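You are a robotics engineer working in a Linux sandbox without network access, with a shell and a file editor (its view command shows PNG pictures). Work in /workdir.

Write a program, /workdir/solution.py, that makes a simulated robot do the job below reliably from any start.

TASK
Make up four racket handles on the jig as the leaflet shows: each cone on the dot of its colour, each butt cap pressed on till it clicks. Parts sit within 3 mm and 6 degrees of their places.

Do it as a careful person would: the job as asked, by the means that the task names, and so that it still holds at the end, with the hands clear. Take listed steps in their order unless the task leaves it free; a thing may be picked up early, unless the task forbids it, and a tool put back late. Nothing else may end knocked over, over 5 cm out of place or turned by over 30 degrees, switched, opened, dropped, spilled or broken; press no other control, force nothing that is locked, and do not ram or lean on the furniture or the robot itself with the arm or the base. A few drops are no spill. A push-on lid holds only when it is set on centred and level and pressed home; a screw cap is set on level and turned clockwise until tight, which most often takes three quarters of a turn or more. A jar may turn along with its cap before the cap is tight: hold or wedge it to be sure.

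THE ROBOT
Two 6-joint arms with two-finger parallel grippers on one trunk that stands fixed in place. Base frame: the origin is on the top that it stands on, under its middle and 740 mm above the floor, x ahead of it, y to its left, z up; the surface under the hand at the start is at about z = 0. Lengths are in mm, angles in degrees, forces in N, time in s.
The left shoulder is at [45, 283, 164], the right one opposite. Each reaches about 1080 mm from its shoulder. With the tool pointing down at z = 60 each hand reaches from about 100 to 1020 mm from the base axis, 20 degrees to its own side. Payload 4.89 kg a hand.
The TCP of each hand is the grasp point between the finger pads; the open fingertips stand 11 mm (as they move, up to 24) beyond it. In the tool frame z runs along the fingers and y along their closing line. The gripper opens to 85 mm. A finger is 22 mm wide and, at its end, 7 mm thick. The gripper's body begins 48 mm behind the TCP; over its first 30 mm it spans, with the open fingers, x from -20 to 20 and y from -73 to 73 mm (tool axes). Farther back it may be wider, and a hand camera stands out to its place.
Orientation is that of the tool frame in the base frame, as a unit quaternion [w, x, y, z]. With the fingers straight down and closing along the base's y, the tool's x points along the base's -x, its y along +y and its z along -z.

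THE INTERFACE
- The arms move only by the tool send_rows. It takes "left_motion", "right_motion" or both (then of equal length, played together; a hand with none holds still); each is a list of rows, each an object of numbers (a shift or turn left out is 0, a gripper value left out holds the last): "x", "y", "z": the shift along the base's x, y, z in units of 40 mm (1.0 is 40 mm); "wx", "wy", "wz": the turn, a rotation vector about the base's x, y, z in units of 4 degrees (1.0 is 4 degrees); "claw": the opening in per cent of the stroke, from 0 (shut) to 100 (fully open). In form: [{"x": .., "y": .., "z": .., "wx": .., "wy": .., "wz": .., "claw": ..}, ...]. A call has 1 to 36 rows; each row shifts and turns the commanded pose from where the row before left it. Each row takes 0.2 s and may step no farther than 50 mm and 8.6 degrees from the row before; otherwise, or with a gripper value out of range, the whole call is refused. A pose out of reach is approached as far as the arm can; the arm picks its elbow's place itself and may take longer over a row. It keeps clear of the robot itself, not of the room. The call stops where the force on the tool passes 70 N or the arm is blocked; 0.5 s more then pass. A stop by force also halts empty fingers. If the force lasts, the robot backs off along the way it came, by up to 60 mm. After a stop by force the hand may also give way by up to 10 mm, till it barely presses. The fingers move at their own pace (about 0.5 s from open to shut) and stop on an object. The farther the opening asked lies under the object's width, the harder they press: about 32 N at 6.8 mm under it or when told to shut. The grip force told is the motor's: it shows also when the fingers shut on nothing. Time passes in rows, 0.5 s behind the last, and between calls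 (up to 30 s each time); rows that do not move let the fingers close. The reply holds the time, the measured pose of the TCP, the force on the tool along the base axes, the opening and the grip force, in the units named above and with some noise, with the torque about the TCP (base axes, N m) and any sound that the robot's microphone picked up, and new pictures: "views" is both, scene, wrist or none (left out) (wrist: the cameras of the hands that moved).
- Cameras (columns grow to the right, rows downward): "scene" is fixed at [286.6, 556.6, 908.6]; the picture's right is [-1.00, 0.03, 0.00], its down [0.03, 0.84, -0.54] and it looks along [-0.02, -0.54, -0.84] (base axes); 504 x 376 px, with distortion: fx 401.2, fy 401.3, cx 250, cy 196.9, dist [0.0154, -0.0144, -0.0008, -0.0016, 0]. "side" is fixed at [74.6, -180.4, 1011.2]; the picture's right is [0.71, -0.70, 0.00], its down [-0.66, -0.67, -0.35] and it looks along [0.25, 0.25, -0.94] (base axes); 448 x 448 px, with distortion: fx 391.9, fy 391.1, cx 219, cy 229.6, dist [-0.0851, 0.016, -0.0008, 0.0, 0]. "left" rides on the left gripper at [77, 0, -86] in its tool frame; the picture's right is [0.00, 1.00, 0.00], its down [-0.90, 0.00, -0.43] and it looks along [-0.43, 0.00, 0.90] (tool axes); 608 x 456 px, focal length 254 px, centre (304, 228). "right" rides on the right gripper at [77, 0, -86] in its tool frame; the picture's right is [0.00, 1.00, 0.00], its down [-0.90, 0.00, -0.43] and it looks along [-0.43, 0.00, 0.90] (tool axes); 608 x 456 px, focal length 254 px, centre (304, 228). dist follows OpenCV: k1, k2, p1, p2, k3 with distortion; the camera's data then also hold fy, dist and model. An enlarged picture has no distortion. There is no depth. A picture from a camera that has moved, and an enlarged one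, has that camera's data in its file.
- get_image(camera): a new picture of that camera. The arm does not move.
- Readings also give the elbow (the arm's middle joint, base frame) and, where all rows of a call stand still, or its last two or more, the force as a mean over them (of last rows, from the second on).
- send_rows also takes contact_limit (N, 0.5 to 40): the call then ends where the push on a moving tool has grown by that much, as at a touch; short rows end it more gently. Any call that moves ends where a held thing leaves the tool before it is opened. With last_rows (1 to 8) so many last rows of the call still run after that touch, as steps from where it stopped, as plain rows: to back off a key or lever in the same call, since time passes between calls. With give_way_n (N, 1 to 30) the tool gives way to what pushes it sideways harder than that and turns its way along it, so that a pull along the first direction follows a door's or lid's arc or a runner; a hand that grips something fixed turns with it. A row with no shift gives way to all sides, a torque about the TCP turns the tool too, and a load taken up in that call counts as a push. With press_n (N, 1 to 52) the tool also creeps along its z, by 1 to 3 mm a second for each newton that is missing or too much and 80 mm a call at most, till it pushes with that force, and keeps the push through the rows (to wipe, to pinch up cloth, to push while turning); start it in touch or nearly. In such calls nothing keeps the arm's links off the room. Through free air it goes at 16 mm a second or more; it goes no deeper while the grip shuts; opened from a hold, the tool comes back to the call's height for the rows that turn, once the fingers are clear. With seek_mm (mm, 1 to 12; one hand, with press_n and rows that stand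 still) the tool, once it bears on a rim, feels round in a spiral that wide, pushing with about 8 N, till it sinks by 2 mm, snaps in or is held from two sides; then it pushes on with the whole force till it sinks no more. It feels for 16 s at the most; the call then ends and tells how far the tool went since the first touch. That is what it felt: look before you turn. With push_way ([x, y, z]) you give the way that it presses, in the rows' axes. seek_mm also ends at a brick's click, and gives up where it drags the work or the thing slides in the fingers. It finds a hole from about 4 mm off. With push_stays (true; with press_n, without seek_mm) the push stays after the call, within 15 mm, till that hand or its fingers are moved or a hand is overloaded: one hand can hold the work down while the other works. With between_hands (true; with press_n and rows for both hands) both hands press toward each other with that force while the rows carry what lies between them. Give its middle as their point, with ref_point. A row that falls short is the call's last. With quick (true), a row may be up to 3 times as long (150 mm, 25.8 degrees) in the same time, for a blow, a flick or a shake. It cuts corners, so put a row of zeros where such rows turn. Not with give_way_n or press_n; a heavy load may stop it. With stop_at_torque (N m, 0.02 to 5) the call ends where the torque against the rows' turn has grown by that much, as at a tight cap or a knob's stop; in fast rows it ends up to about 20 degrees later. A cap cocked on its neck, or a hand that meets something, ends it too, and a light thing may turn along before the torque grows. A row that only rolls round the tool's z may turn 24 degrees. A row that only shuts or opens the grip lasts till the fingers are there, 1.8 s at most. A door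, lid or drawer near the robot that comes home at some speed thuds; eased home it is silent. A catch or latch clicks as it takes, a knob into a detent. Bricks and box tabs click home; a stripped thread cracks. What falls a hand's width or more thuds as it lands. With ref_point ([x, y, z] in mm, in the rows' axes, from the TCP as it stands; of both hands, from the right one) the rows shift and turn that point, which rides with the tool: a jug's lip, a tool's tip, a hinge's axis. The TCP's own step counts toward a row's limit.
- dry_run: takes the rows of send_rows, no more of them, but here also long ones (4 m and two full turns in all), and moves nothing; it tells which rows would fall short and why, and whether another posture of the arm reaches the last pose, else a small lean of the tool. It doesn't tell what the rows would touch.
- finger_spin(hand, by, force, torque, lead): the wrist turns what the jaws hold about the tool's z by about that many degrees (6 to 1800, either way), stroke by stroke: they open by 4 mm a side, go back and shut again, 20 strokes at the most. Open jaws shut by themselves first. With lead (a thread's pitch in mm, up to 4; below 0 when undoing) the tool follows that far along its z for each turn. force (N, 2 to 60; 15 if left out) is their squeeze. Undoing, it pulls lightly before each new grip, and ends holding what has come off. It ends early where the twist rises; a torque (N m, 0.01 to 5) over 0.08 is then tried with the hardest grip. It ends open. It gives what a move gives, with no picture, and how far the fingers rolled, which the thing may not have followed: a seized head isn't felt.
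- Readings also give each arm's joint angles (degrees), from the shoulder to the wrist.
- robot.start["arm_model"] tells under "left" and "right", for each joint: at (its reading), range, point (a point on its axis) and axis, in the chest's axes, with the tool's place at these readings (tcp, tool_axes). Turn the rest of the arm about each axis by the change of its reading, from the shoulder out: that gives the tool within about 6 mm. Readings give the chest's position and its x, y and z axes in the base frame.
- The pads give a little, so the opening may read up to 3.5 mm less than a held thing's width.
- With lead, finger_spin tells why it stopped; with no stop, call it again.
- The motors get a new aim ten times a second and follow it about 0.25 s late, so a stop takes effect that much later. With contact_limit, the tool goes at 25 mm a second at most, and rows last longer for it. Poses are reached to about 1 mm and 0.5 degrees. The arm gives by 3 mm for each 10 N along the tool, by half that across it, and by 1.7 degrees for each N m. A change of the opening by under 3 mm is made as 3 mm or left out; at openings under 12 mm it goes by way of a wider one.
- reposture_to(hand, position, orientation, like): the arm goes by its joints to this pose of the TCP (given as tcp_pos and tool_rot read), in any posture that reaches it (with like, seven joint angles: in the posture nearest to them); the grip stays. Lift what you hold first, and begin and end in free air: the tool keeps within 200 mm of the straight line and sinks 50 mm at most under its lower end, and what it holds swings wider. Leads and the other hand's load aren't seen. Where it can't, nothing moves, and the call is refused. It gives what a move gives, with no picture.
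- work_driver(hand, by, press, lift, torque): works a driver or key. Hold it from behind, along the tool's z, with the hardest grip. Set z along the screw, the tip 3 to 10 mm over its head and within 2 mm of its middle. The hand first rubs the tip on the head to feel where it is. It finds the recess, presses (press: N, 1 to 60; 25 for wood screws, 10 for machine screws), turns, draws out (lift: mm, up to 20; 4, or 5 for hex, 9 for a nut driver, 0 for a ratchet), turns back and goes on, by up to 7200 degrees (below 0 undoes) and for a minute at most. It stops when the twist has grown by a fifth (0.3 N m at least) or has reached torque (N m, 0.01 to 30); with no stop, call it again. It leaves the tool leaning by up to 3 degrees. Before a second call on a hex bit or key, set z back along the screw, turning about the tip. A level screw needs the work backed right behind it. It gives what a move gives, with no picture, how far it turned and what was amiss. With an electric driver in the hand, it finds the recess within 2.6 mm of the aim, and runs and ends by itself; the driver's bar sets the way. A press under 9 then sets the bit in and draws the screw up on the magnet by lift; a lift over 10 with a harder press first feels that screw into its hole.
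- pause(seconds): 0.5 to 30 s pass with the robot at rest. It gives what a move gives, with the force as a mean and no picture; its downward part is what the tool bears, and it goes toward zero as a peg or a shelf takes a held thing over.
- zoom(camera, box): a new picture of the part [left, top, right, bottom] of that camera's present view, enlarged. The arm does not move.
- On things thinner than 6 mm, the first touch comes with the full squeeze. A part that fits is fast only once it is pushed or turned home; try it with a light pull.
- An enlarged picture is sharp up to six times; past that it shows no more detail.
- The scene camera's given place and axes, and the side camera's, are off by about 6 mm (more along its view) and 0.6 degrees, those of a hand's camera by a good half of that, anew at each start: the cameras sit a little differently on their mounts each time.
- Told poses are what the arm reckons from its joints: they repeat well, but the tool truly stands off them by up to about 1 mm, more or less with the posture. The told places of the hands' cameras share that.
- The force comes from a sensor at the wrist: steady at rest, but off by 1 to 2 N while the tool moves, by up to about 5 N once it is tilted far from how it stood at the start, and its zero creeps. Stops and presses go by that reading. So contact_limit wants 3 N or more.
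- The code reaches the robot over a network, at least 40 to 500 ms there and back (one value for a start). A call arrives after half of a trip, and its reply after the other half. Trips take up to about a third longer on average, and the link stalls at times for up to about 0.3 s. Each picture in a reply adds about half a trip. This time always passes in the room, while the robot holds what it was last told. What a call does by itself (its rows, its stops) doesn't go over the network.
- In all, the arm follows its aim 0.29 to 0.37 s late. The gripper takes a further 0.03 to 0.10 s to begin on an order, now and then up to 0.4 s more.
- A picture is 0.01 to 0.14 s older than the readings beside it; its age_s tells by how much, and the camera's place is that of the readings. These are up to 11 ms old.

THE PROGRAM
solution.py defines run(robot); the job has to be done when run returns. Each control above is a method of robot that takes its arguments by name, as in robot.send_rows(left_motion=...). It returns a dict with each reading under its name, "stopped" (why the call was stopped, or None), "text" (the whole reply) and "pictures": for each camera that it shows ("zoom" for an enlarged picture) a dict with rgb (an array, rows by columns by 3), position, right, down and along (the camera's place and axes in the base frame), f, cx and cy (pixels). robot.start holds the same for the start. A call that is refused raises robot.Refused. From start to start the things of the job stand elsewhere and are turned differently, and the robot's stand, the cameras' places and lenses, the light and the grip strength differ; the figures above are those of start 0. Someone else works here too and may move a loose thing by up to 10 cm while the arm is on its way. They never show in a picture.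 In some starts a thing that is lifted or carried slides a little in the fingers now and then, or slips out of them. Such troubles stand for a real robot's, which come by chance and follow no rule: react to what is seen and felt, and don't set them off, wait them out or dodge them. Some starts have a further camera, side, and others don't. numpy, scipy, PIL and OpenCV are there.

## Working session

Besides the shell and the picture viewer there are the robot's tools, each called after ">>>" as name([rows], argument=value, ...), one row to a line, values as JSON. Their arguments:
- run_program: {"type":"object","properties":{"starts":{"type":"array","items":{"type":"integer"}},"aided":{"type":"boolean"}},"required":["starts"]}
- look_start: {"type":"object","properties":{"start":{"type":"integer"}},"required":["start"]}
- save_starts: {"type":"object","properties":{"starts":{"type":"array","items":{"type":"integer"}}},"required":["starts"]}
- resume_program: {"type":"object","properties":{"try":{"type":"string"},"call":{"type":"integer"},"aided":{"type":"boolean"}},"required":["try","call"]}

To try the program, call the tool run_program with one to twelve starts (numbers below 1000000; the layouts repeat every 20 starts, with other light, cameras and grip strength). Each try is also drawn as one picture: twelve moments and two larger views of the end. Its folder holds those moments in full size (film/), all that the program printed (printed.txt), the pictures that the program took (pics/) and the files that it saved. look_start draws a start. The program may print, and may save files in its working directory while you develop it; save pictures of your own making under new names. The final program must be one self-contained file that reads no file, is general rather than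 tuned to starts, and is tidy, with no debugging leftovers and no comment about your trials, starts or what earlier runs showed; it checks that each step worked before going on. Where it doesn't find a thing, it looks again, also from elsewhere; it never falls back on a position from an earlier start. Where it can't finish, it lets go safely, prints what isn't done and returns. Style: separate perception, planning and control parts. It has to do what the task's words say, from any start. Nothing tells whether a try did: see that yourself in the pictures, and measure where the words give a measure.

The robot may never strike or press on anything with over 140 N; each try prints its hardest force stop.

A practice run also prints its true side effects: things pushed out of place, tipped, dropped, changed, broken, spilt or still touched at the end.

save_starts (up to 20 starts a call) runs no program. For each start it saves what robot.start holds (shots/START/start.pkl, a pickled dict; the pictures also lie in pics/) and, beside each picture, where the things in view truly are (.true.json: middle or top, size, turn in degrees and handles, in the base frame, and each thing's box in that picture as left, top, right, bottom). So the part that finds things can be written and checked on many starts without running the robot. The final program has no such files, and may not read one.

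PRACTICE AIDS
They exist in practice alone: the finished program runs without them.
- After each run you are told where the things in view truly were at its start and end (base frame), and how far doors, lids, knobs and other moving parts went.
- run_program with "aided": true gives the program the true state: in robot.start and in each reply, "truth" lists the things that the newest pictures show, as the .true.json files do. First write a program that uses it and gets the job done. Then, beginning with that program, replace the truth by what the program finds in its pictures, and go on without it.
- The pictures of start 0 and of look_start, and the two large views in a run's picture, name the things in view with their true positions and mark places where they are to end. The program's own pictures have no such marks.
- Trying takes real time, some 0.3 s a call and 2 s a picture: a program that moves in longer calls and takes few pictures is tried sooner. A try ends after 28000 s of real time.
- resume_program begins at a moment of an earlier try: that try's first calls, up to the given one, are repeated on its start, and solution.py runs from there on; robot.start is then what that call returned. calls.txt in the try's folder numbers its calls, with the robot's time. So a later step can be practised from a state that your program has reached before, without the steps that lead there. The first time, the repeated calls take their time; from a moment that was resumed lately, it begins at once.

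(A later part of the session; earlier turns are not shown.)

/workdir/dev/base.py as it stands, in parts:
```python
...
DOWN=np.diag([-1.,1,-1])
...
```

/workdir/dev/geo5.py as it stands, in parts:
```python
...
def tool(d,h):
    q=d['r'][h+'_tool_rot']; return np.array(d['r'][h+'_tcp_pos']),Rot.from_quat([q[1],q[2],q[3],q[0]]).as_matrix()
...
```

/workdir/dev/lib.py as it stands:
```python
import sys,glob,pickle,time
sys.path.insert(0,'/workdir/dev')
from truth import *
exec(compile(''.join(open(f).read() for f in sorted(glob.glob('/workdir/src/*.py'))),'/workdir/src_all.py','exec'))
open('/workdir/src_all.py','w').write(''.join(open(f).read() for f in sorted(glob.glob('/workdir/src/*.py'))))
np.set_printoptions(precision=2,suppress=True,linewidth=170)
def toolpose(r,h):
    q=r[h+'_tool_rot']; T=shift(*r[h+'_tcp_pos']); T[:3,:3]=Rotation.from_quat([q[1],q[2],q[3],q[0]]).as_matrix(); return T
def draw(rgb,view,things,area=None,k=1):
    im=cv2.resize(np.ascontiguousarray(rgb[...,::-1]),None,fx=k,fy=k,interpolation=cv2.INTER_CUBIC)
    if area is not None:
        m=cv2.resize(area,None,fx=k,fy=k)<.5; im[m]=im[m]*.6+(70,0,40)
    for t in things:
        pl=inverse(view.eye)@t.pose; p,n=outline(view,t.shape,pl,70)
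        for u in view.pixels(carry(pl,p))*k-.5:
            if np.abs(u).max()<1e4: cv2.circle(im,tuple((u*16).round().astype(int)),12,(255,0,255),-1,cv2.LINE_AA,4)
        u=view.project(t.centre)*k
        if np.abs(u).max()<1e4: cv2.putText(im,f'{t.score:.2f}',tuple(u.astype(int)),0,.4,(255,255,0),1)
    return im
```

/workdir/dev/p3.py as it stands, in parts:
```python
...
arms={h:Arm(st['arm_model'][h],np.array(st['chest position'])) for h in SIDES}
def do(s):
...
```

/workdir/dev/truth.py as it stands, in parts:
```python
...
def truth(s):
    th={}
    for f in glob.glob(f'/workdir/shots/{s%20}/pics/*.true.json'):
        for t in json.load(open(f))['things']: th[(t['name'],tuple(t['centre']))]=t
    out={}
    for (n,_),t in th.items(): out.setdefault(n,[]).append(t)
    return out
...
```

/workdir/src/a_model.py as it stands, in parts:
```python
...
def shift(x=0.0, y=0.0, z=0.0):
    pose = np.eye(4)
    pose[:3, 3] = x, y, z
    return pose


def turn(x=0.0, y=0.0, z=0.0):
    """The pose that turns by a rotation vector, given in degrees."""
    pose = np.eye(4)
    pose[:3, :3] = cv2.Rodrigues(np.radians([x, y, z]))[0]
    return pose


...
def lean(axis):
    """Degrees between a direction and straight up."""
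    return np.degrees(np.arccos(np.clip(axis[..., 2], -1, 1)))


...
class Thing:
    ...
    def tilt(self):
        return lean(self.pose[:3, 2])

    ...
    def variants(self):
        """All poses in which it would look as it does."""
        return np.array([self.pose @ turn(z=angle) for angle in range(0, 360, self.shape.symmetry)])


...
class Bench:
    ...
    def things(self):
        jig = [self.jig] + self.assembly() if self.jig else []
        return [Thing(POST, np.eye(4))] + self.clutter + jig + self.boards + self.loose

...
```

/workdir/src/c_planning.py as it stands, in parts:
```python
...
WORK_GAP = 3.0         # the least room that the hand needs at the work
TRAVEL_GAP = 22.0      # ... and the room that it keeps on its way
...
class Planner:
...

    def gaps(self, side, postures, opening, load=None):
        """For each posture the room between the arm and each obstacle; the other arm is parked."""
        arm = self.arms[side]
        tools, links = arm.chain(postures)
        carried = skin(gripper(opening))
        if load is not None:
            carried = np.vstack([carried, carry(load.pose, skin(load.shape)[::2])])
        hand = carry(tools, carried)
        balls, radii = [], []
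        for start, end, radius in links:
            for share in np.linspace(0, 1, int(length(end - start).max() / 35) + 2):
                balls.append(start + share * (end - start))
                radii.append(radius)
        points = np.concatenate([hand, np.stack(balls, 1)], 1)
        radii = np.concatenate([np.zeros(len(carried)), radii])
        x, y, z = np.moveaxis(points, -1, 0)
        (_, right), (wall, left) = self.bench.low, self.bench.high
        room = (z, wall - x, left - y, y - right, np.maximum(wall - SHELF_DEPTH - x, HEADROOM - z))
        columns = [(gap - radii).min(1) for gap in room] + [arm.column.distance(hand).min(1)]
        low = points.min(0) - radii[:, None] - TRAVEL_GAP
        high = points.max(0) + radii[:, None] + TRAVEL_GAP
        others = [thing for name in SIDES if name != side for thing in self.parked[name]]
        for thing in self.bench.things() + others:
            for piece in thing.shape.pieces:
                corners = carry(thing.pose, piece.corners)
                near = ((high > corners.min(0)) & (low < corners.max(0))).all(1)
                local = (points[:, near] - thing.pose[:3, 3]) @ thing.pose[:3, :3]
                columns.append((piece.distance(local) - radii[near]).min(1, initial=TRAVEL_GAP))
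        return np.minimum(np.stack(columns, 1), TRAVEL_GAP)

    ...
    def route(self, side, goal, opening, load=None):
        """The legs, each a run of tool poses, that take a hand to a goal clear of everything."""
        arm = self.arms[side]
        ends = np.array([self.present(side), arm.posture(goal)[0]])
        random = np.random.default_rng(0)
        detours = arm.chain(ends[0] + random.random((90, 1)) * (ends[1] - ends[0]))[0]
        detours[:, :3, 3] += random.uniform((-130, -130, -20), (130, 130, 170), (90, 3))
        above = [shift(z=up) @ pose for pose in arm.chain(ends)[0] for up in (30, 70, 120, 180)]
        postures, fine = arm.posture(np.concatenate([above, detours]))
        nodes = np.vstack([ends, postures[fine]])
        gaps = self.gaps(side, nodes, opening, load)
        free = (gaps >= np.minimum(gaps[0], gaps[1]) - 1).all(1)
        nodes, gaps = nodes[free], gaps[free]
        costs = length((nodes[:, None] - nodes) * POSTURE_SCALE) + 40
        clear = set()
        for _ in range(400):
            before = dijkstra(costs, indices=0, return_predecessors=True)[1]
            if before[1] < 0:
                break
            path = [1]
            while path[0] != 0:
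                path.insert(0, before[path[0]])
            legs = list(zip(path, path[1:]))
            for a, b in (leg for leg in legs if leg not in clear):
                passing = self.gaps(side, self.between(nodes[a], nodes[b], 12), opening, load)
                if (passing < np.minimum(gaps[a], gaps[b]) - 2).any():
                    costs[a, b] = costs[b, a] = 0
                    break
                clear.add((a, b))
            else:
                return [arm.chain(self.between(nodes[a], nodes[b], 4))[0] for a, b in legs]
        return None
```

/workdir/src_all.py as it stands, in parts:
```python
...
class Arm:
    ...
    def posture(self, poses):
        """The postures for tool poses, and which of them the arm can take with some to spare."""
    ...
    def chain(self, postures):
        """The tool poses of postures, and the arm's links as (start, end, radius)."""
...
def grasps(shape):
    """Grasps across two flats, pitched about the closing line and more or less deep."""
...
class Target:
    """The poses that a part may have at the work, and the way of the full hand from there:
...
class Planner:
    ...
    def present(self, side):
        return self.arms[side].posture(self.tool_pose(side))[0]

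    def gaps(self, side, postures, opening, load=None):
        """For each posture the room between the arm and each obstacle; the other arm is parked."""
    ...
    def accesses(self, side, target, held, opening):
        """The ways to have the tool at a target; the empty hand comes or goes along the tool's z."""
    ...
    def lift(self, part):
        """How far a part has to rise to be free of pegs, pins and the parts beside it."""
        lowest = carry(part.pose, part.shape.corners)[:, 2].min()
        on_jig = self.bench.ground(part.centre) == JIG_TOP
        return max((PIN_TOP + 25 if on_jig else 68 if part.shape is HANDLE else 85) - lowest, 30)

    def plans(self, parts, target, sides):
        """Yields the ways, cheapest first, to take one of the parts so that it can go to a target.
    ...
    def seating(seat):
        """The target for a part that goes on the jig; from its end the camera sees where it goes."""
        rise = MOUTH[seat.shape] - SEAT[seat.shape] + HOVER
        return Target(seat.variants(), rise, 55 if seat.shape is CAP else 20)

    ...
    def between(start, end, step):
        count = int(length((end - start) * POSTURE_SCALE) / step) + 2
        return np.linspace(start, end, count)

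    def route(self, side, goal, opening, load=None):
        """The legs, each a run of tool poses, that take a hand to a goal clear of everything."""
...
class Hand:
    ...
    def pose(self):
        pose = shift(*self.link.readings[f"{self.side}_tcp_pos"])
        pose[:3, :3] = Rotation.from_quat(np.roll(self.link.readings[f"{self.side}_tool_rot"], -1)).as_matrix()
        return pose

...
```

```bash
            r=pl.route(act,pl.parks[act],40); poses[act]=pl.parks[act]
            if r is None: print('   NO PARK ROUTE')
        r=pl.route(side,goal,op,load); act=side; poses[side]=goal
        return 'NOROUTE' if r is None else f'{len(r)}legs/{sum(len(l) for l in r)*4}/{time.time()-t0:.1f}s'
    for side in SIDES:
        out=[]
        for distance,roll in ((380, 0), (190, -135), (190, -45), (190, 45), (190, 135)):
            places=pl.viewpoints(side,b.jig.centre,distance); places.sort(key=lambda place: place.cost + abs(np.degrees(place.posture[5]) - roll) / 25)
            out.append(f'{np.degrees(places[0].posture[5]):.0f}/{lean(-places[0].tool[:3,2]):.0f} '+go(side,places[0].tool,85) if places else 'none')
        print('  cal',side,out)
    for shape in PARTS:
        for k in range(4):
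            seat=b.seat(shape,k); parts=[p for p in b.loose if p.label==seat.label]; tg=pl.seating(seat); t0=time.time()
            plan=next(pl.plans(parts,tg,{s:1.5*(act not in (None,s)) for s in SIDES}),None); dt=time.time()-t0
            if plan is None: print('  ',seat.label,k,'NO PLAN',round(dt,1)); continue
            g=plan.grasp; r1=go(plan.side,plan.pick.tool@shift(z=-STANDOFF),g.opening)
            poses[plan.side]=shift(z=pl.lift(plan.part))@plan.pick.tool; b.loose.remove(plan.part)
            a=pl.by_effort(plan.side,pl.accesses(plan.side,tg,g.held,g.opening))[0]
            r2=go(plan.side,shift(z=tg.rise)@a.tool@shift(z=-tg.back),round(shape.width),replace(plan.part,pose=g.held))
            poses[plan.side]=a.tool@shift(z=-STANDOFF); b.seated.add((shape,k)); x=''
            if shape is CAP: x=[(s,round(min(p.cost for p in pl.presses(s,seat)),1) if pl.presses(s,seat) else None) for s in SIDES]
            print(f'   {seat.label:12s}{k} {plan.side:5s} c{plan.cost:.1f} g{g.cost} lean {lean(-plan.pick.tool[:3,2]):.0f}/{lean(-a.tool[:3,2]):.0f} pc{plan.pick.cost:.1f}/{a.cost:.1f} {dt:.1f}s',r1,r2,x)
for s in [int(a) for a in sys.argv[1:]] or OV:
    sim(do(s)[0])
E
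python dev/p5.py 2 14 15 2>&1 | cut -c1-220
```

```text
== 2 8.1 [ -60. -546.] [696. 804.] ['yellow', 'blue', 'red', 'green'] [('leaflet', array([468.,  81.])), ('heap', array([326.7 , 686.32])), ('heap', array([ 313.89, -447.23]))] leaf 465.0 75.0
   12 jig 0.97 e6; cone board 0.89 e1 h-0; handle board 0.92 e6; yellow 1.00 e0; blue 0.99 e1; red 1.00 e1; green 1.00 e1; handle 0.98 e5; handle 0.97 e7; handle 0.97 e5; handle 0.94 e6; cap 1.00 e2 T16/18; cap 0.99 e1; 
  cal right ['53/20 2legs/536/0.1s', '-141/0 1legs/372/0.1s', '-51/0 1legs/148/0.0s', '39/0 1legs/148/0.0s', '129/0 1legs/148/0.0s']
  cal left ['2/0 1legs/516/0.1s', '-148/0 1legs/324/0.0s', '-58/0 1legs/148/0.0s', '32/0 1legs/148/0.0s', '122/0 1legs/148/0.0s']
   yellow cone 0 left  c3.2 g0 lean 0/0 pc0.9/1.1 0.3s 1legs/552/0.0s 1legs/520/0.0s 
   blue cone   1 left  c3.2 g0 lean 1/0 pc0.9/1.2 0.3s 1legs/516/0.0s 1legs/504/0.0s 
   red cone    2 left  c3.3 g0 lean 1/0 pc0.9/1.0 0.3s 1legs/668/0.0s 1legs/668/0.0s 
   green cone  3 left  c2.8 g0 lean 0/0 pc0.9/0.5 0.3s 1legs/612/0.0s 1legs/584/0.0s 
   handle      0 left  c2.6 g0 lean 1/0 pc1.5/0.0 0.2s NOROUTE NOROUTE 
   handle      1 left  c2.7 g0 lean 1/0 pc1.2/0.0 0.2s NOROUTE NOROUTE 
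   handle      2 right c4.0 g0 lean 1/0 pc1.6/0.0 0.5s 2legs/564/0.4s 1legs/304/0.0s 
   handle      3 right c3.4 g0 lean 16/15 pc2.0/0.8 0.1s 1legs/312/0.0s 1legs/248/0.0s 
   butt cap    0 left  c5.9 g0 lean 4/0 pc2.6/0.6 2.8s 1legs/500/0.5s 1legs/532/0.1s [('right', np.float64(0.9)), ('left', np.float64(0.9))]
   butt cap    1 left  c4.5 g0 lean 6/0 pc2.7/0.6 0.4s 1legs/480/0.1s 1legs/552/0.1s [('right', np.float64(0.9)), ('left', np.float64(0.9))]
   butt cap    2 left  c8.2 g1.2 lean 6/15 pc4.7/1.4 5.3s 1legs/424/0.1s 1legs/316/0.1s [('right', np.float64(0.9)), ('left', np.float64(1.0))]
   butt cap    3 left  c8.3 g1.2 lean 4/15 pc4.3/1.4 2.1s 1legs/600/0.1s 1legs/616/0.1s [('right', np.float64(0.9)), ('left', np.float64(3.2))]
== 14 9.2 [ -60. -600.] [642. 750.] ['yellow', 'blue', 'red', 'green'] [('leaflet', array([408.,  54.])), ('heap', array([276., 633.])), ('heap', array([ 269.31, -494.35]))] leaf 404.0 51.0
   12 jig 0.98 e2; cone board 0.96 e0 h0; handle board 0.91 ?; yellow 1.00 e1; blue 0.99 e2; red 1.00 e1 T80/80; green 1.00 e1; handle 0.98 e2; handle 0.96 e1; handle 0.93 e1; handle 0.86 e3; cap 1.00 e1; cap 0.98 e1; ca
  cal right ['1/0 1legs/368/0.1s', '-149/0 1legs/304/0.0s', '-59/0 1legs/148/0.0s', '31/0 1legs/148/0.0s', '121/0 1legs/148/0.0s']
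  cal left ['7/0 1legs/412/0.1s', '-143/0 1legs/308/0.0s', '-53/0 1legs/148/0.0s', '37/0 1legs/148/0.0s', '127/0 1legs/148/0.0s']
   yellow cone 0 left  c2.1 g0 lean 3/0 pc1.0/0.3 0.3s 1legs/412/0.1s 1legs/268/0.1s 
   blue cone   1 left  c1.8 g0 lean 0/0 pc0.9/0.2 0.3s 1legs/296/0.1s 1legs/360/0.1s 
   red cone    2 left  c10.2 g0.5 lean 35/45 pc4.7/4.2 0.4s 2legs/440/0.1s 2legs/404/0.1s 
   green cone  3 left  c2.1 g0 lean 1/0 pc0.9/0.2 0.3s 1legs/368/0.1s 1legs/616/0.1s 
   handle      0 left  c2.1 g0 lean 0/0 pc1.1/0.0 0.2s 1legs/352/0.0s 1legs/696/0.0s 
   handle      1 left  c2.5 g0 lean 2/0 pc1.1/0.0 0.2s 1legs/688/0.0s 1legs/608/0.1s 
   handle      2 left  c4.5 g0.5 lean 0/0 pc2.3/0.0 0.3s 1legs/792/0.0s 1legs/708/0.0s 
   handle      3 left  c3.9 g0 lean 16/15 pc2.1/0.8 0.1s 1legs/452/0.0s 1legs/360/0.0s 
   butt cap    0 left  c4.5 g0 lean 8/0 pc2.9/0.6 0.9s 1legs/600/0.1s 1legs/236/0.1s [('right', np.float64(3.2)), ('left', np.float64(0.9))]
   butt cap    1 left  c4.1 g0 lean 5/0 pc2.9/0.6 0.4s 1legs/232/0.1s 2legs/340/0.2s [('right', np.float64(0.9)), ('left', np.float64(0.9))]
   butt cap    2 left  c4.9 g0 lean 6/0 pc3.7/0.6 1.0s 1legs/248/0.1s 2legs/352/0.2s [('right', np.float64(0.9)), ('left', np.float64(0.9))]
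   butt cap    3 left  c6.2 g0 lean 5/0 pc4.7/0.6 2.0s 1legs/396/0.2s 1legs/492/0.2s [('right', np.float64(0.9)), ('left', np.float64(0.9))]
== 15 9.2 [ -60. -744.] [792. 600.] ['green', 'red', 'blue', 'yellow'] [('leaflet', array([ 570., -111.])), ('heap', array([429., 480.])), ('heap', array([ 422.47, -650.35]))] leaf 565.0 -106.0
   12 jig 0.97 e4; cone board 0.95 ?; handle board 0.95 e2; green 1.00 e5; red 1.00 e5; blue 1.00 e5; yellow 1.00 e5; handle 0.96 e2; handle 0.96 e4; handle 0.96 e2; handle 0.93 e2; cap 0.96 e5; cap 0.94 e5 T9/0; cap 0.9
  cal right ['0/0 1legs/388/0.0s', '-150/0 1legs/308/0.0s', '-60/0 1legs/148/0.0s', '30/0 1legs/148/0.0s', '120/0 1legs/148/0.0s']
  cal left ['9/0 1legs/284/0.1s', '-141/0 1legs/304/0.0s', '-51/0 1legs/148/0.0s', '39/0 1legs/148/0.0s', '129/0 1legs/148/0.0s']
   green cone  0 left  c1.6 g0 lean 1/0 pc0.9/0.2 0.3s 1legs/228/0.0s 1legs/228/0.1s 
   red cone    1 left  c1.9 g0 lean 1/0 pc0.9/0.2 0.3s 1legs/396/0.0s 1legs/384/0.0s 
   blue cone   2 left  c3.7 g0 lean 0/0 pc2.3/0.2 0.3s 1legs/616/0.0s 1legs/584/0.0s 
   yellow cone 3 left  c2.7 g0 lean 0/0 pc1.4/0.2 0.3s 1legs/516/0.0s 1legs/500/0.0s 
   handle      0 left  c1.9 g0 lean 0/0 pc1.1/0.0 0.2s 1legs/336/0.0s 1legs/492/0.0s 
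   handle      1 left  c2.3 g0 lean 1/0 pc1.1/0.0 0.1s 1legs/584/0.0s 1legs/540/0.0s 
   handle      2 left  c1.9 g0 lean 2/0 pc1.1/0.0 0.1s 1legs/384/0.0s 1legs/348/0.0s 
   handle      3 left  c2.0 g0 lean 2/0 pc1.1/0.0 0.1s 1legs/424/0.0s 1legs/400/0.0s 
   butt cap    0 left  c4.7 g0.5 lean 7/0 pc2.7/0.6 0.9s 1legs/408/0.1s 1legs/364/0.1s [('right', np.float64(0.9)), ('left', np.float64(0.9))]
   butt cap    1 left  c4.4 g0 lean 9/0 pc3.2/0.6 0.3s 1legs/224/0.1s 1legs/272/0.1s [('right', np.float64(0.9)), ('left', np.float64(0.9))]
   butt cap    2 left  c5.5 g0 lean 10/15 pc3.6/1.4 1.0s 1legs/252/0.1s 1legs/208/0.1s [('right', np.float64(0.9)), ('left', np.float64(0.9))]
   butt cap    3 left  c8.1 g0.5 lean 12/30 pc3.8/2.8 2.2s 1legs/400/0.1s 1legs/412/0.1s [('right', np.float64(0.9)), ('left', np.float64(0.9))]
```

```bash
cd /workdir && ls -la src dev | head -40 && cat > dev/p6.py <<'E'
from p3 import *
b=do(2)[0]; poses={}
pl=Planner(b,arms,lambda s:poses[s]); poses.update(pl.parks)
for k in range(4): b.seated.add((CONE,k))
b.loose=[p for p in b.loose if p.shape is not CONE]
poses['left']=b.seat(CONE,3).pose@shift(z=150)@turn(z=90)@DOWN
seat=b.seat(HANDLE,0); tg=pl.seating(seat)
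for plan in islice(pl.plans([p for p in b.loose if p.shape is HANDLE],tg,{'left':0,'right':1.5}),6):
    goal=plan.pick.tool@shift(z=-STANDOFF); q,f=arms[plan.side].posture(goal)
    print(plan.side,plan.part.centre,np.degrees(q),f,np.abs(arms[plan.side].chain(q)[0]-goal).max(),pl.route(plan.side,goal,39) is not None, np.degrees(pl.present(plan.side)), pl.gaps(plan.side,q[None],39).min())
E
python dev/p6.py | cut -c1-220
```

```text
dev:
total 76
drwxr-xr-x 2 agent agent 4096 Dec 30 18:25 .
drwxr-xr-x 9 agent agent 4096 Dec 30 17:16 ..
-rw-r--r-- 1 agent agent 2376 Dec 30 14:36 base.py
-rw-r--r-- 1 agent agent  176 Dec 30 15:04 cal0_left.npy
-rw-r--r-- 1 agent agent  176 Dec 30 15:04 cal0_right.npy
-rw-r--r-- 1 agent agent 2410 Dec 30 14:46 geo1.py
-rw-r--r-- 1 agent agent 1611 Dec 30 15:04 geo2.py
-rw-r--r-- 1 agent agent 1540 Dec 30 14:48 geo3.py
-rw-r--r-- 1 agent agent  630 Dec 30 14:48 geo4.py
-rw-r--r-- 1 agent agent 1254 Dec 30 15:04 geo5.py
-rw-r--r-- 1 agent agent 1078 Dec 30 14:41 kin.py
-rw-r--r-- 1 agent agent 1159 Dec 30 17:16 lib.py
-rw-r--r-- 1 agent agent 1847 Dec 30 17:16 p1.py
-rw-r--r-- 1 agent agent 1061 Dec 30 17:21 p2.py
-rw-r--r-- 1 agent agent 1781 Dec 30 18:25 p3.py
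-rw-r--r-- 1 agent agent  493 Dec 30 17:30 p4.py
-rw-r--r-- 1 agent agent 2240 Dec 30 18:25 p5.py
-rw-r--r-- 1 agent agent 1427 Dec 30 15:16 stat1.py
-rw-r--r-- 1 agent agent  448 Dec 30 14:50 truth.py

src:
total 88
drwxr-xr-x 2 agent agent  4096 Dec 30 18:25 .
drwxr-xr-x 9 agent agent  4096 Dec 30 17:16 ..
-rw-r--r-- 1 agent agent 10644 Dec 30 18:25 a_model.py
-rw-r--r-- 1 agent agent 26980 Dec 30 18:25 b_perception.py
-rw-r--r-- 1 agent agent 16097 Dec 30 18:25 c_planning.py
-rw-r--r-- 1 agent agent  7420 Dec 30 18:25 d_control.py
-rw-r--r-- 1 agent agent 16262 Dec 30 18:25 e_job.py
== 2 7.9 [ -60. -546.] [696. 804.] ['yellow', 'blue', 'red', 'green'] [('leaflet', array([468.,  81.])), ('heap', array([326.7 , 686.32])), ('heap', array([ 313.89, -447.23]))] leaf 465.0 75.0
   12 jig 0.97 e6; cone board 0.89 e1 h-0; handle board 0.92 e6; yellow 1.00 e0; blue 0.99 e1; red 1.00 e1; green 1.00 e1; handle 0.98 e5; handle 0.97 e7; handle 0.97 e5; handle 0.94 e6; cap 1.00 e2 T16/18; cap 0.99 e1; 
left [239.08 364.02  83.  ] [ 26.48 146.33 134.66   0.74   0.59 -64.03] True 8.950794949669216e-08 False [ -12.74  125.14  138.93   -0.     -0.   -114.12] 10.114924270137578
left [239.08 364.02  83.  ] [ 26.48 146.33 134.66   0.74   0.59 -19.03] True 8.950794949669216e-08 False [ -12.74  125.14  138.93   -0.     -0.   -114.12] 10.114924270137578
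left [239.08 364.02  83.  ] [  26.48  146.33  134.66    0.74    0.59 -109.03] True 8.950794949669216e-08 False [ -12.74  125.14  138.93   -0.     -0.   -114.12] 10.114924270137578
left [239.08 364.02  83.  ] [  26.48  146.33  134.66    0.74    0.59 -154.03] True 8.950794949669216e-08 False [ -12.74  125.14  138.93   -0.     -0.   -114.12] 10.114924270137578
left [239.08 364.02  83.  ] [ 26.48 146.33 134.66   0.74   0.59  25.97] True 8.950794949669216e-08 False [ -12.74  125.14  138.93   -0.     -0.   -114.12] 10.114924270137578
left [239.08 364.02  83.  ] [ 26.48 146.33 134.66   0.74   0.59  70.97] True 8.950794949669216e-08 False [ -12.74  125.14  138.93   -0.     -0.   -114.12] 10.114924270137578
```

```bash
cd /workdir && cat >> dev/p6.py <<'E'
arm=arms['left']; e=np.array([pl.present('left'),q])
g=pl.gaps('left',pl.between(e[0],e[1],30),39)
names=['top','wall','left','right','shelf','column']+[f'{t.shape.name}{i}' for t in b.things()+pl.parked['right'] for i,_ in enumerate(t.shape.pieces)]
for r in g: print({names[i]:round(v,1) for i,v in enumerate(r) if v<21.9})
print(arm.shoulder,arm.offset)
E
python dev/p6.py | tail -n +9| cut -c1-220
```

```text
{'jig2': np.float64(15.9)}
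{'jig2': np.float64(12.8)}
{'jig2': np.float64(10.4)}
{'jig2': np.float64(8.7)}
{'jig2': np.float64(7.8)}
{'jig2': np.float64(7.6)}
{'jig2': np.float64(8.3), 'jig3': np.float64(17.7)}
{'jig2': np.float64(9.8), 'jig3': np.float64(13.8)}
{'jig2': np.float64(11.9), 'jig3': np.float64(10.4)}
{'jig2': np.float64(14.8), 'jig3': np.float64(7.7)}
{'jig2': np.float64(18.3), 'jig3': np.float64(5.6)}
{'jig3': np.float64(4.4)}
{'jig3': np.float64(3.9)}
{'jig3': np.float64(4.3)}
{'jig3': np.float64(5.5)}
{'jig3': np.float64(7.4)}
{'jig3': np.float64(10.1), 'jig4': np.float64(21.6)}
[ 60. 420. 164.] -134.02945773240205
```

```bash
cd /workdir && df -h . | tail -1; du -sh runs; ls -la runs/010_start0/pics | head -12; cat runs/010_start0/pics/*zoom.json | head -c 600; echo; head -12 runs/010_start0/calls.txt | cut -c1-200
python - <<'E'
p='/workdir/src/c_planning.py'; s=open(p).read()
s=s.replace('''    def gaps(self, side, postures, opening, load=None):
        """For each posture the room between the arm and each obstacle; the other arm is parked."""''','''    def gaps(self, side, postures, opening, load=None, slack=0.0):
        """For each posture the room between the arm and each obstacle; the other arm is parked.

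        The arm's links, though not its hand, are taken as thinner by the `slack`.
        """''')
s=s.replace("radii.append(radius)","radii.append(radius - slack)")
s=s.replace('''        nodes = np.vstack([ends, postures[fine]])
        gaps = self.gaps(side, nodes, opening, load)
''','''        for slack in (0, TRAVEL_GAP - WORK_GAP):
            path = self.shortest_path(np.vstack([ends, postures[fine]]),
                                      partial(self.gaps, side, opening=opening, load=load, slack=slack))
            if path is not None:
                return [arm.chain(self.between(start, end, 4))[0] for start, end in zip(path, path[1:])]
        return None

    def shortest_path(self, nodes, gaps_of):
        """Postures that lead from the first node to the second and nowhere get closer to a thing."""
        gaps = gaps_of(nodes)
''')
s=s.replace("passing = self.gaps(side, self.between(nodes[a], nodes[b], 12), opening, load)","passing = gaps_of(self.between(nodes[a], nodes[b], 12))")
s=s.replace("                return [arm.chain(self.between(nodes[a], nodes[b], 4))[0] for a, b in legs]\n","                return nodes[path]\n")
open(p,'w').write(s)
E
python dev/p5.py 2 17 4 12 2>&1 | cut -c1-130
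```

```text
/dev/vda        252G  1.8G   80G   3% /
293M	runs
total 5412
drwxr-xr-x 2 agent agent   4096 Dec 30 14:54 .
drwxr-xr-x 4 agent agent   4096 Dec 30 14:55 ..
-rw-r--r-- 1 agent agent    191 Jan  1  1970 000_left.json
-rw-r--r-- 1 agent agent 316714 Jan  1  1970 000_left.png
-rw-r--r-- 1 agent agent    194 Jan  1  1970 000_right.json
-rw-r--r-- 1 agent agent 324068 Jan  1  1970 000_right.png
-rw-r--r-- 1 agent agent    275 Jan  1  1970 000_scene.json
-rw-r--r-- 1 agent agent 293276 Jan  1  1970 000_scene.png
-rw-r--r-- 1 agent agent    270 Jan  1  1970 000_side.json
-rw-r--r-- 1 agent agent 320945 Jan  1  1970 000_side.png
-rw-r--r-- 1 agent agent    191 Jan  1  1970 072_right.json
{"position": [181.3, 107.8, 274.8], "right": [-0.0037, 1.0, 0.002], "down": [0.9011, 0.0025, 0.4335], "along": [0.4335, 0.0035, -0.9011], "f": 1405.6, "cx": 287.4, "cy": 12.4, "age_s": 0.039}{"position": [183.5, 107.9, 264.6], "right": [-0.0037, 1.0, 0.0025], "down": [0.905, 0.0023, 0.4254], "along": [0.4254, 0.0038, -0.905], "f": 1189.4, "cx": 294.6, "cy": 305.2, "age_s": 0.039}{"position": [292.2, 309.7, 305.7], "right": [-0.0019, 1.0, -0.0005], "down": [0.9026, 0.0019, 0.4305], "along": [0.4305, 0.0003, -0.9026], "f": 1026.2, "cx": 308.0, "cy": 278.4, "age_s": 0.036}{"position": [183.3, 110
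1 2.2 s send_rows
2 4.7 s send_rows
3 5.9 s send_rows
4 7.2 s send_rows
5 8.4 s send_rows
6 9.6 s send_rows
7 10.8 s send_rows
8 12.2 s send_rows
9 13.4 s send_rows
10 14.8 s send_rows
11 16.0 s send_rows
12 17.3 s send_rows
== 2 9.1 [ -60. -546.] [696. 804.] ['yellow', 'blue', 'red', 'green'] [('leaflet', array([468.,  81.])), ('heap', array([326.7 , 6
   12 jig 0.97 e6; cone board 0.89 e1 h-0; handle board 0.92 e6; yellow 1.00 e0; blue 0.99 e1; red 1.00 e1; green 1.00 e1; handle 
  cal right ['53/20 2legs/536/0.1s', '-141/0 1legs/372/0.1s', '-51/0 1legs/148/0.0s', '39/0 1legs/148/0.0s', '129/0 1legs/148/0.0s
  cal left ['2/0 1legs/516/0.2s', '-148/0 1legs/324/0.0s', '-58/0 1legs/148/0.0s', '32/0 1legs/148/0.0s', '122/0 1legs/148/0.0s']
   yellow cone 0 left  c3.2 g0 lean 0/0 pc0.9/1.1 0.3s 1legs/552/0.0s 1legs/520/0.0s 
   blue cone   1 left  c3.2 g0 lean 1/0 pc0.9/1.2 0.3s 1legs/516/0.0s 1legs/504/0.0s 
   red cone    2 left  c3.3 g0 lean 1/0 pc0.9/1.0 0.3s 1legs/668/0.0s 1legs/668/0.0s 
   green cone  3 left  c2.8 g0 lean 0/0 pc0.9/0.5 0.3s 1legs/612/0.0s 1legs/584/0.1s 
   handle      0 left  c2.6 g0 lean 1/0 pc1.5/0.0 0.2s 1legs/380/1.0s 2legs/752/2.3s 
   handle      1 left  c2.7 g0 lean 1/0 pc1.2/0.0 0.2s NOROUTE NOROUTE 
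   handle      2 right c4.0 g0 lean 1/0 pc1.6/0.0 0.6s 2legs/564/0.5s 1legs/304/0.1s 
   handle      3 right c3.4 g0 lean 16/15 pc2.0/0.8 0.1s 1legs/312/0.0s 1legs/248/0.0s 
   butt cap    0 left  c5.9 g0 lean 4/0 pc2.6/0.6 3.1s 1legs/500/0.5s 1legs/532/0.1s [('right', np.float64(0.9)), ('left', np.floa
   butt cap    1 left  c4.5 g0 lean 6/0 pc2.7/0.6 0.4s 1legs/480/0.1s 1legs/552/0.1s [('right', np.float64(0.9)), ('left', np.floa
   butt cap    2 left  c8.2 g1.2 lean 6/15 pc4.7/1.4 5.5s 1legs/424/0.1s 1legs/316/0.1s [('right', np.float64(0.9)), ('left', np.f
   butt cap    3 left  c8.3 g1.2 lean 4/15 pc4.3/1.4 2.7s 1legs/600/0.1s 1legs/616/0.1s [('right', np.float64(0.9)), ('left', np.f
== 17 11.8 [ -60. -888.] [702. 846.] ['yellow', 'blue', 'red', 'green'] [('leaflet', array([462., 147.])), ('heap', array([ 318., 
   12 jig 0.98 e5; cone board 0.91 e5 h-0; handle board 0.90 e5; yellow 1.00 e6; blue 1.00 e6; red 1.00 e8; green 1.00 e5; handle 
  cal right ['5/20 1legs/504/0.1s', '-146/0 1legs/348/0.0s', '-56/0 1legs/148/0.0s', '34/0 1legs/148/0.0s', '124/0 1legs/148/0.0s'
  cal left ['-1/0 1legs/472/0.1s', '-121/0 1legs/284/0.0s', '-31/0 1legs/148/0.0s', '59/0 1legs/148/0.0s', '149/0 1legs/148/0.0s']
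   yellow cone 0 left  c1.9 g0 lean 2/0 pc0.9/0.2 0.3s 1legs/384/0.0s 1legs/252/0.0s 
   blue cone   1 left  c1.8 g0 lean 1/0 pc0.9/0.2 0.3s 1legs/256/0.0s 1legs/336/0.0s 
   red cone    2 left  c2.8 g0 lean 1/0 pc0.9/0.8 0.3s 1legs/476/0.0s 1legs/592/0.1s 
   green cone  3 left  c3.6 g0.5 lean 1/0 pc0.9/1.1 0.3s 1legs/396/0.0s 1legs/596/0.0s 
   handle      0 left  c2.3 g0 lean 1/0 pc1.3/0.0 0.2s 1legs/324/0.0s 1legs/692/0.0s 
   handle      1 right c4.9 g0 lean 1/0 pc2.3/0.0 0.8s 1legs/552/0.1s 1legs/500/0.0s 
   handle      2 right c4.6 g0 lean 16/15 pc2.7/0.8 0.3s 1legs/536/0.0s 1legs/372/0.0s 
   handle      3 right c5.0 g0 lean 16/15 pc3.4/0.8 0.1s 1legs/344/0.0s 1legs/352/0.0s 
   butt cap    0 right c4.3 g0 lean 3/0 pc2.4/0.6 0.6s 1legs/736/0.1s 1legs/392/0.1s [('right', np.float64(0.9)), ('left', np.floa
   butt cap    1 right c4.0 g0 lean 7/0 pc2.8/0.6 0.2s 2legs/296/0.1s 2legs/348/0.1s [('right', np.float64(0.9)), ('left', np.floa
   butt cap    2 right c4.5 g0 lean 3/0 pc2.8/0.6 0.5s 1legs/520/0.1s 2legs/620/0.2s [('right', np.float64(0.9)), ('left', np.floa
   butt cap    3 right c7.6 g0.5 lean 4/15 pc4.9/1.4 3.4s 1legs/388/0.2s 1legs/344/0.2s [('right', np.float64(0.9)), ('left', np.f
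== 4 9.0 [ -60. -552.] [642.1 792. ] ['yellow', 'blue', 'red', 'green'] [('leaflet', array([420.,  78.])), ('heap', array([276., 6
   12 jig 0.99 e5; cone board 0.94 e6 h-0; handle board 0.90 e5; yellow 1.00 e6; blue 0.99 e6; red 0.98 e8; green 1.00 e6; handle 
  cal right ['87/20 2legs/540/0.1s', '-145/0 1legs/452/0.1s', '-55/0 1legs/148/0.0s', '35/0 1legs/148/0.0s', '125/0 1legs/148/0.0s
  cal left ['14/0 1legs/448/0.1s', '-136/0 1legs/316/0.0s', '-46/0 1legs/148/0.0s', '44/0 1legs/148/0.0s', '134/0 1legs/148/0.0s']
   yellow cone 0 left  c1.8 g0 lean 0/0 pc0.9/0.2 0.3s 1legs/328/0.0s 1legs/180/0.0s 
   blue cone   1 left  c2.0 g0 lean 1/0 pc0.9/0.2 0.3s 1legs/360/0.0s 1legs/448/0.1s 
   red cone    2 left  c2.3 g0 lean 1/0 pc0.9/0.4 0.3s 1legs/420/0.0s 1legs/524/0.1s 
   green cone  3 left  c3.1 g0 lean 0/0 pc0.9/1.2 0.3s 1legs/440/0.0s 1legs/572/0.1s 
   handle      0 left  c2.5 g0 lean 0/0 pc1.4/0.0 0.2s 1legs/408/0.0s 1legs/724/0.0s 
   handle      1 left  c4.5 g0.5 lean 2/0 pc2.3/0.0 0.5s 1legs/796/0.0s 1legs/720/0.0s 
   handle      2 left  c3.2 g0 lean 0/0 pc1.5/0.0 0.1s 1legs/804/3.5s 1legs/700/3.0s 
   handle      3 left  c4.7 g0 lean 15/15 pc2.5/0.8 0.1s 1legs/692/3.9s 1legs/436/3.8s 
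   butt cap    0 left  c4.6 g0 lean 4/0 pc2.7/0.6 0.9s 1legs/772/0.1s 1legs/236/0.1s [('right', np.float64(1.0)), ('left', np.floa
   butt cap    1 left  c4.3 g0 lean 5/0 pc2.9/0.6 0.4s 1legs/280/0.1s 1legs/388/0.1s [('right', np.float64(0.9)), ('left', np.floa
   butt cap    2 left  c4.8 g0 lean 7/0 pc3.3/0.6 0.7s 1legs/368/0.1s 1legs/492/0.1s [('right', np.float64(0.9)), ('left', np.floa
   butt cap 3 NO PLAN 6.9
== 12 9.0 [ -60. -648.] [690. 702.] ['green', 'red', 'blue', 'yellow'] [('leaflet', array([474., -36.])), ('heap', array([327., 58
   12 jig 0.98 e3; cone board 0.86 e4 h0; handle board 0.91 ?; green 0.98 e4; red 1.00 e5; blue 1.00 e5; yellow 0.99 e4; handle 0.
  cal right ['12/20 1legs/548/0.1s', '-142/0 1legs/344/0.0s', '-52/0 1legs/148/0.0s', '38/0 1legs/148/0.0s', '128/0 1legs/148/0.0s
  cal left ['-13/0 1legs/468/0.1s', '-133/0 1legs/284/0.0s', '-43/0 1legs/148/0.0s', '47/0 1legs/148/0.0s', '137/0 1legs/148/0.0s'
   green cone  0 left  c2.7 g0 lean 1/0 pc0.9/0.2 0.3s 1legs/740/0.1s 1legs/672/0.1s 
   red cone    1 left  c2.2 g0 lean 1/0 pc0.9/0.3 0.3s 1legs/456/0.1s 1legs/488/0.1s 
   blue cone   2 left  c3.0 g0 lean 0/0 pc0.9/0.7 0.3s 1legs/680/0.1s 1legs/700/0.1s 
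   yellow cone 3 right c4.3 g0 lean 0/0 pc0.9/0.2 1.7s 1legs/720/0.1s 1legs/728/0.1s 
   handle      0 right c1.8 g0 lean 0/0 pc1.1/0.0 0.2s 1legs/392/0.1s 2legs/348/0.1s 
   handle      1 right c1.8 g0 lean 1/0 pc1.1/0.0 0.2s 1legs/360/0.0s 2legs/420/0.3s 
   handle      2 right c1.5 g0 lean 1/0 pc1.1/0.0 0.1s 1legs/196/0.0s 1legs/180/0.1s 
   handle      3 right c1.6 g0 lean 1/0 pc1.1/0.0 0.1s 1legs/236/0.1s 2legs/276/0.2s 
   butt cap    0 right c6.6 g0 lean 5/0 pc4.7/0.6 4.8s 2legs/676/0.2s 1legs/524/0.1s [('right', np.float64(0.9)), ('left', np.floa
   butt cap    1 left  c6.8 g0 lean 8/0 pc3.5/0.6 2.9s 1legs/528/0.3s 1legs/528/0.1s [('right', np.float64(0.9)), ('left', np.floa
   butt cap    2 left  c6.7 g0.5 lean 6/15 pc3.1/1.4 2.2s 1legs/800/0.2s 1legs/716/0.2s [('right', np.float64(0.9)), ('left', np.f
   butt cap    3 right c13.5 g1.2 lean 43/15 pc8.2/1.4 5.7s 2legs/592/0.1s 2legs/444/0.3s [('right', np.float64(0.9)), ('left', np
```

```bash
cd /workdir && cat > dev/p6.py <<'E'
from p3 import *
s=int(sys.argv[1])
b,w,t=do(s); poses={}
pl=Planner(b,arms,lambda s:poses[s]); poses.update(pl.parks)
for k in range(4): b.seated|={(CONE,k),(HANDLE,k)}
b.loose=[p for p in b.loose if p.shape is CAP]
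print([k['centre'] for k in truth(s)['butt cap']],b.boards[0].pose[:2,3])
for p in b.loose:
    print(p.centre,p.tilt.round(1),p.pose[:3,2])
    for side in SIDES:
        res=[]
        for g in grasps(CAP):
            a=pl.accesses(side,Target(p.variants(),pl.lift(p)),g.held,g.opening)
            res+=[(round(x.cost+g.cost,1),round(lean(-x.tool[:3,2])),g.cost) for x in a]
        print('   ',side,len(res),[tuple(map(float,r)) for r in sorted(res)[:3]])
v=t[1]; cv2.imwrite('v/a.png',np.hstack([draw(v.rgb,v,[b.jig]+b.boards+b.loose) for v in (t[1],t[5])]))
E
python dev/p6.py 4 | tail -n +3| cut -c1-220
```

```text
[[167.0, -132.0, 16.0], [180.0, -197.0, 16.0], [204.0, -60.0, 12.0], [226.0, -195.0, 16.0]] [ 250.88 -150.57]
[206.38 -64.5    7.5 ] 18.4 [0.   0.32 0.95]
    right 0 []
    left 0 []
[ 168.08 -136.75   15.5 ] 4.1 [-0.07 -0.03  1.  ]
    right 20 [(5.4, 26.0, 0.5), (5.4, 26.0, 0.5), (5.5, 26.0, 0.5)]
    left 168 [(2.7, 4.0, 0.0), (2.7, 4.0, 0.0), (2.8, 4.0, 0.0)]
[ 226.74 -200.52   15.5 ] 7.2 [-0.11  0.05  0.99]
    right 28 [(4.2, 9.0, 0.0), (4.2, 9.0, 0.0), (4.7, 9.0, 0.8)]
    left 70 [(3.3, 7.0, 0.0), (3.3, 7.0, 0.0), (3.5, 9.0, 0.0)]
[ 180.76 -201.99   15.5 ] 5.4 [-0.08  0.04  1.  ]
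    right 12 [(5.5, 25.0, 0.5), (5.5, 25.0, 0.5), (5.7, 25.0, 1.2)]
    left 132 [(3.0, 5.0, 0.0), (3.0, 5.0, 0.0), (3.3, 5.0, 0.5)]
```

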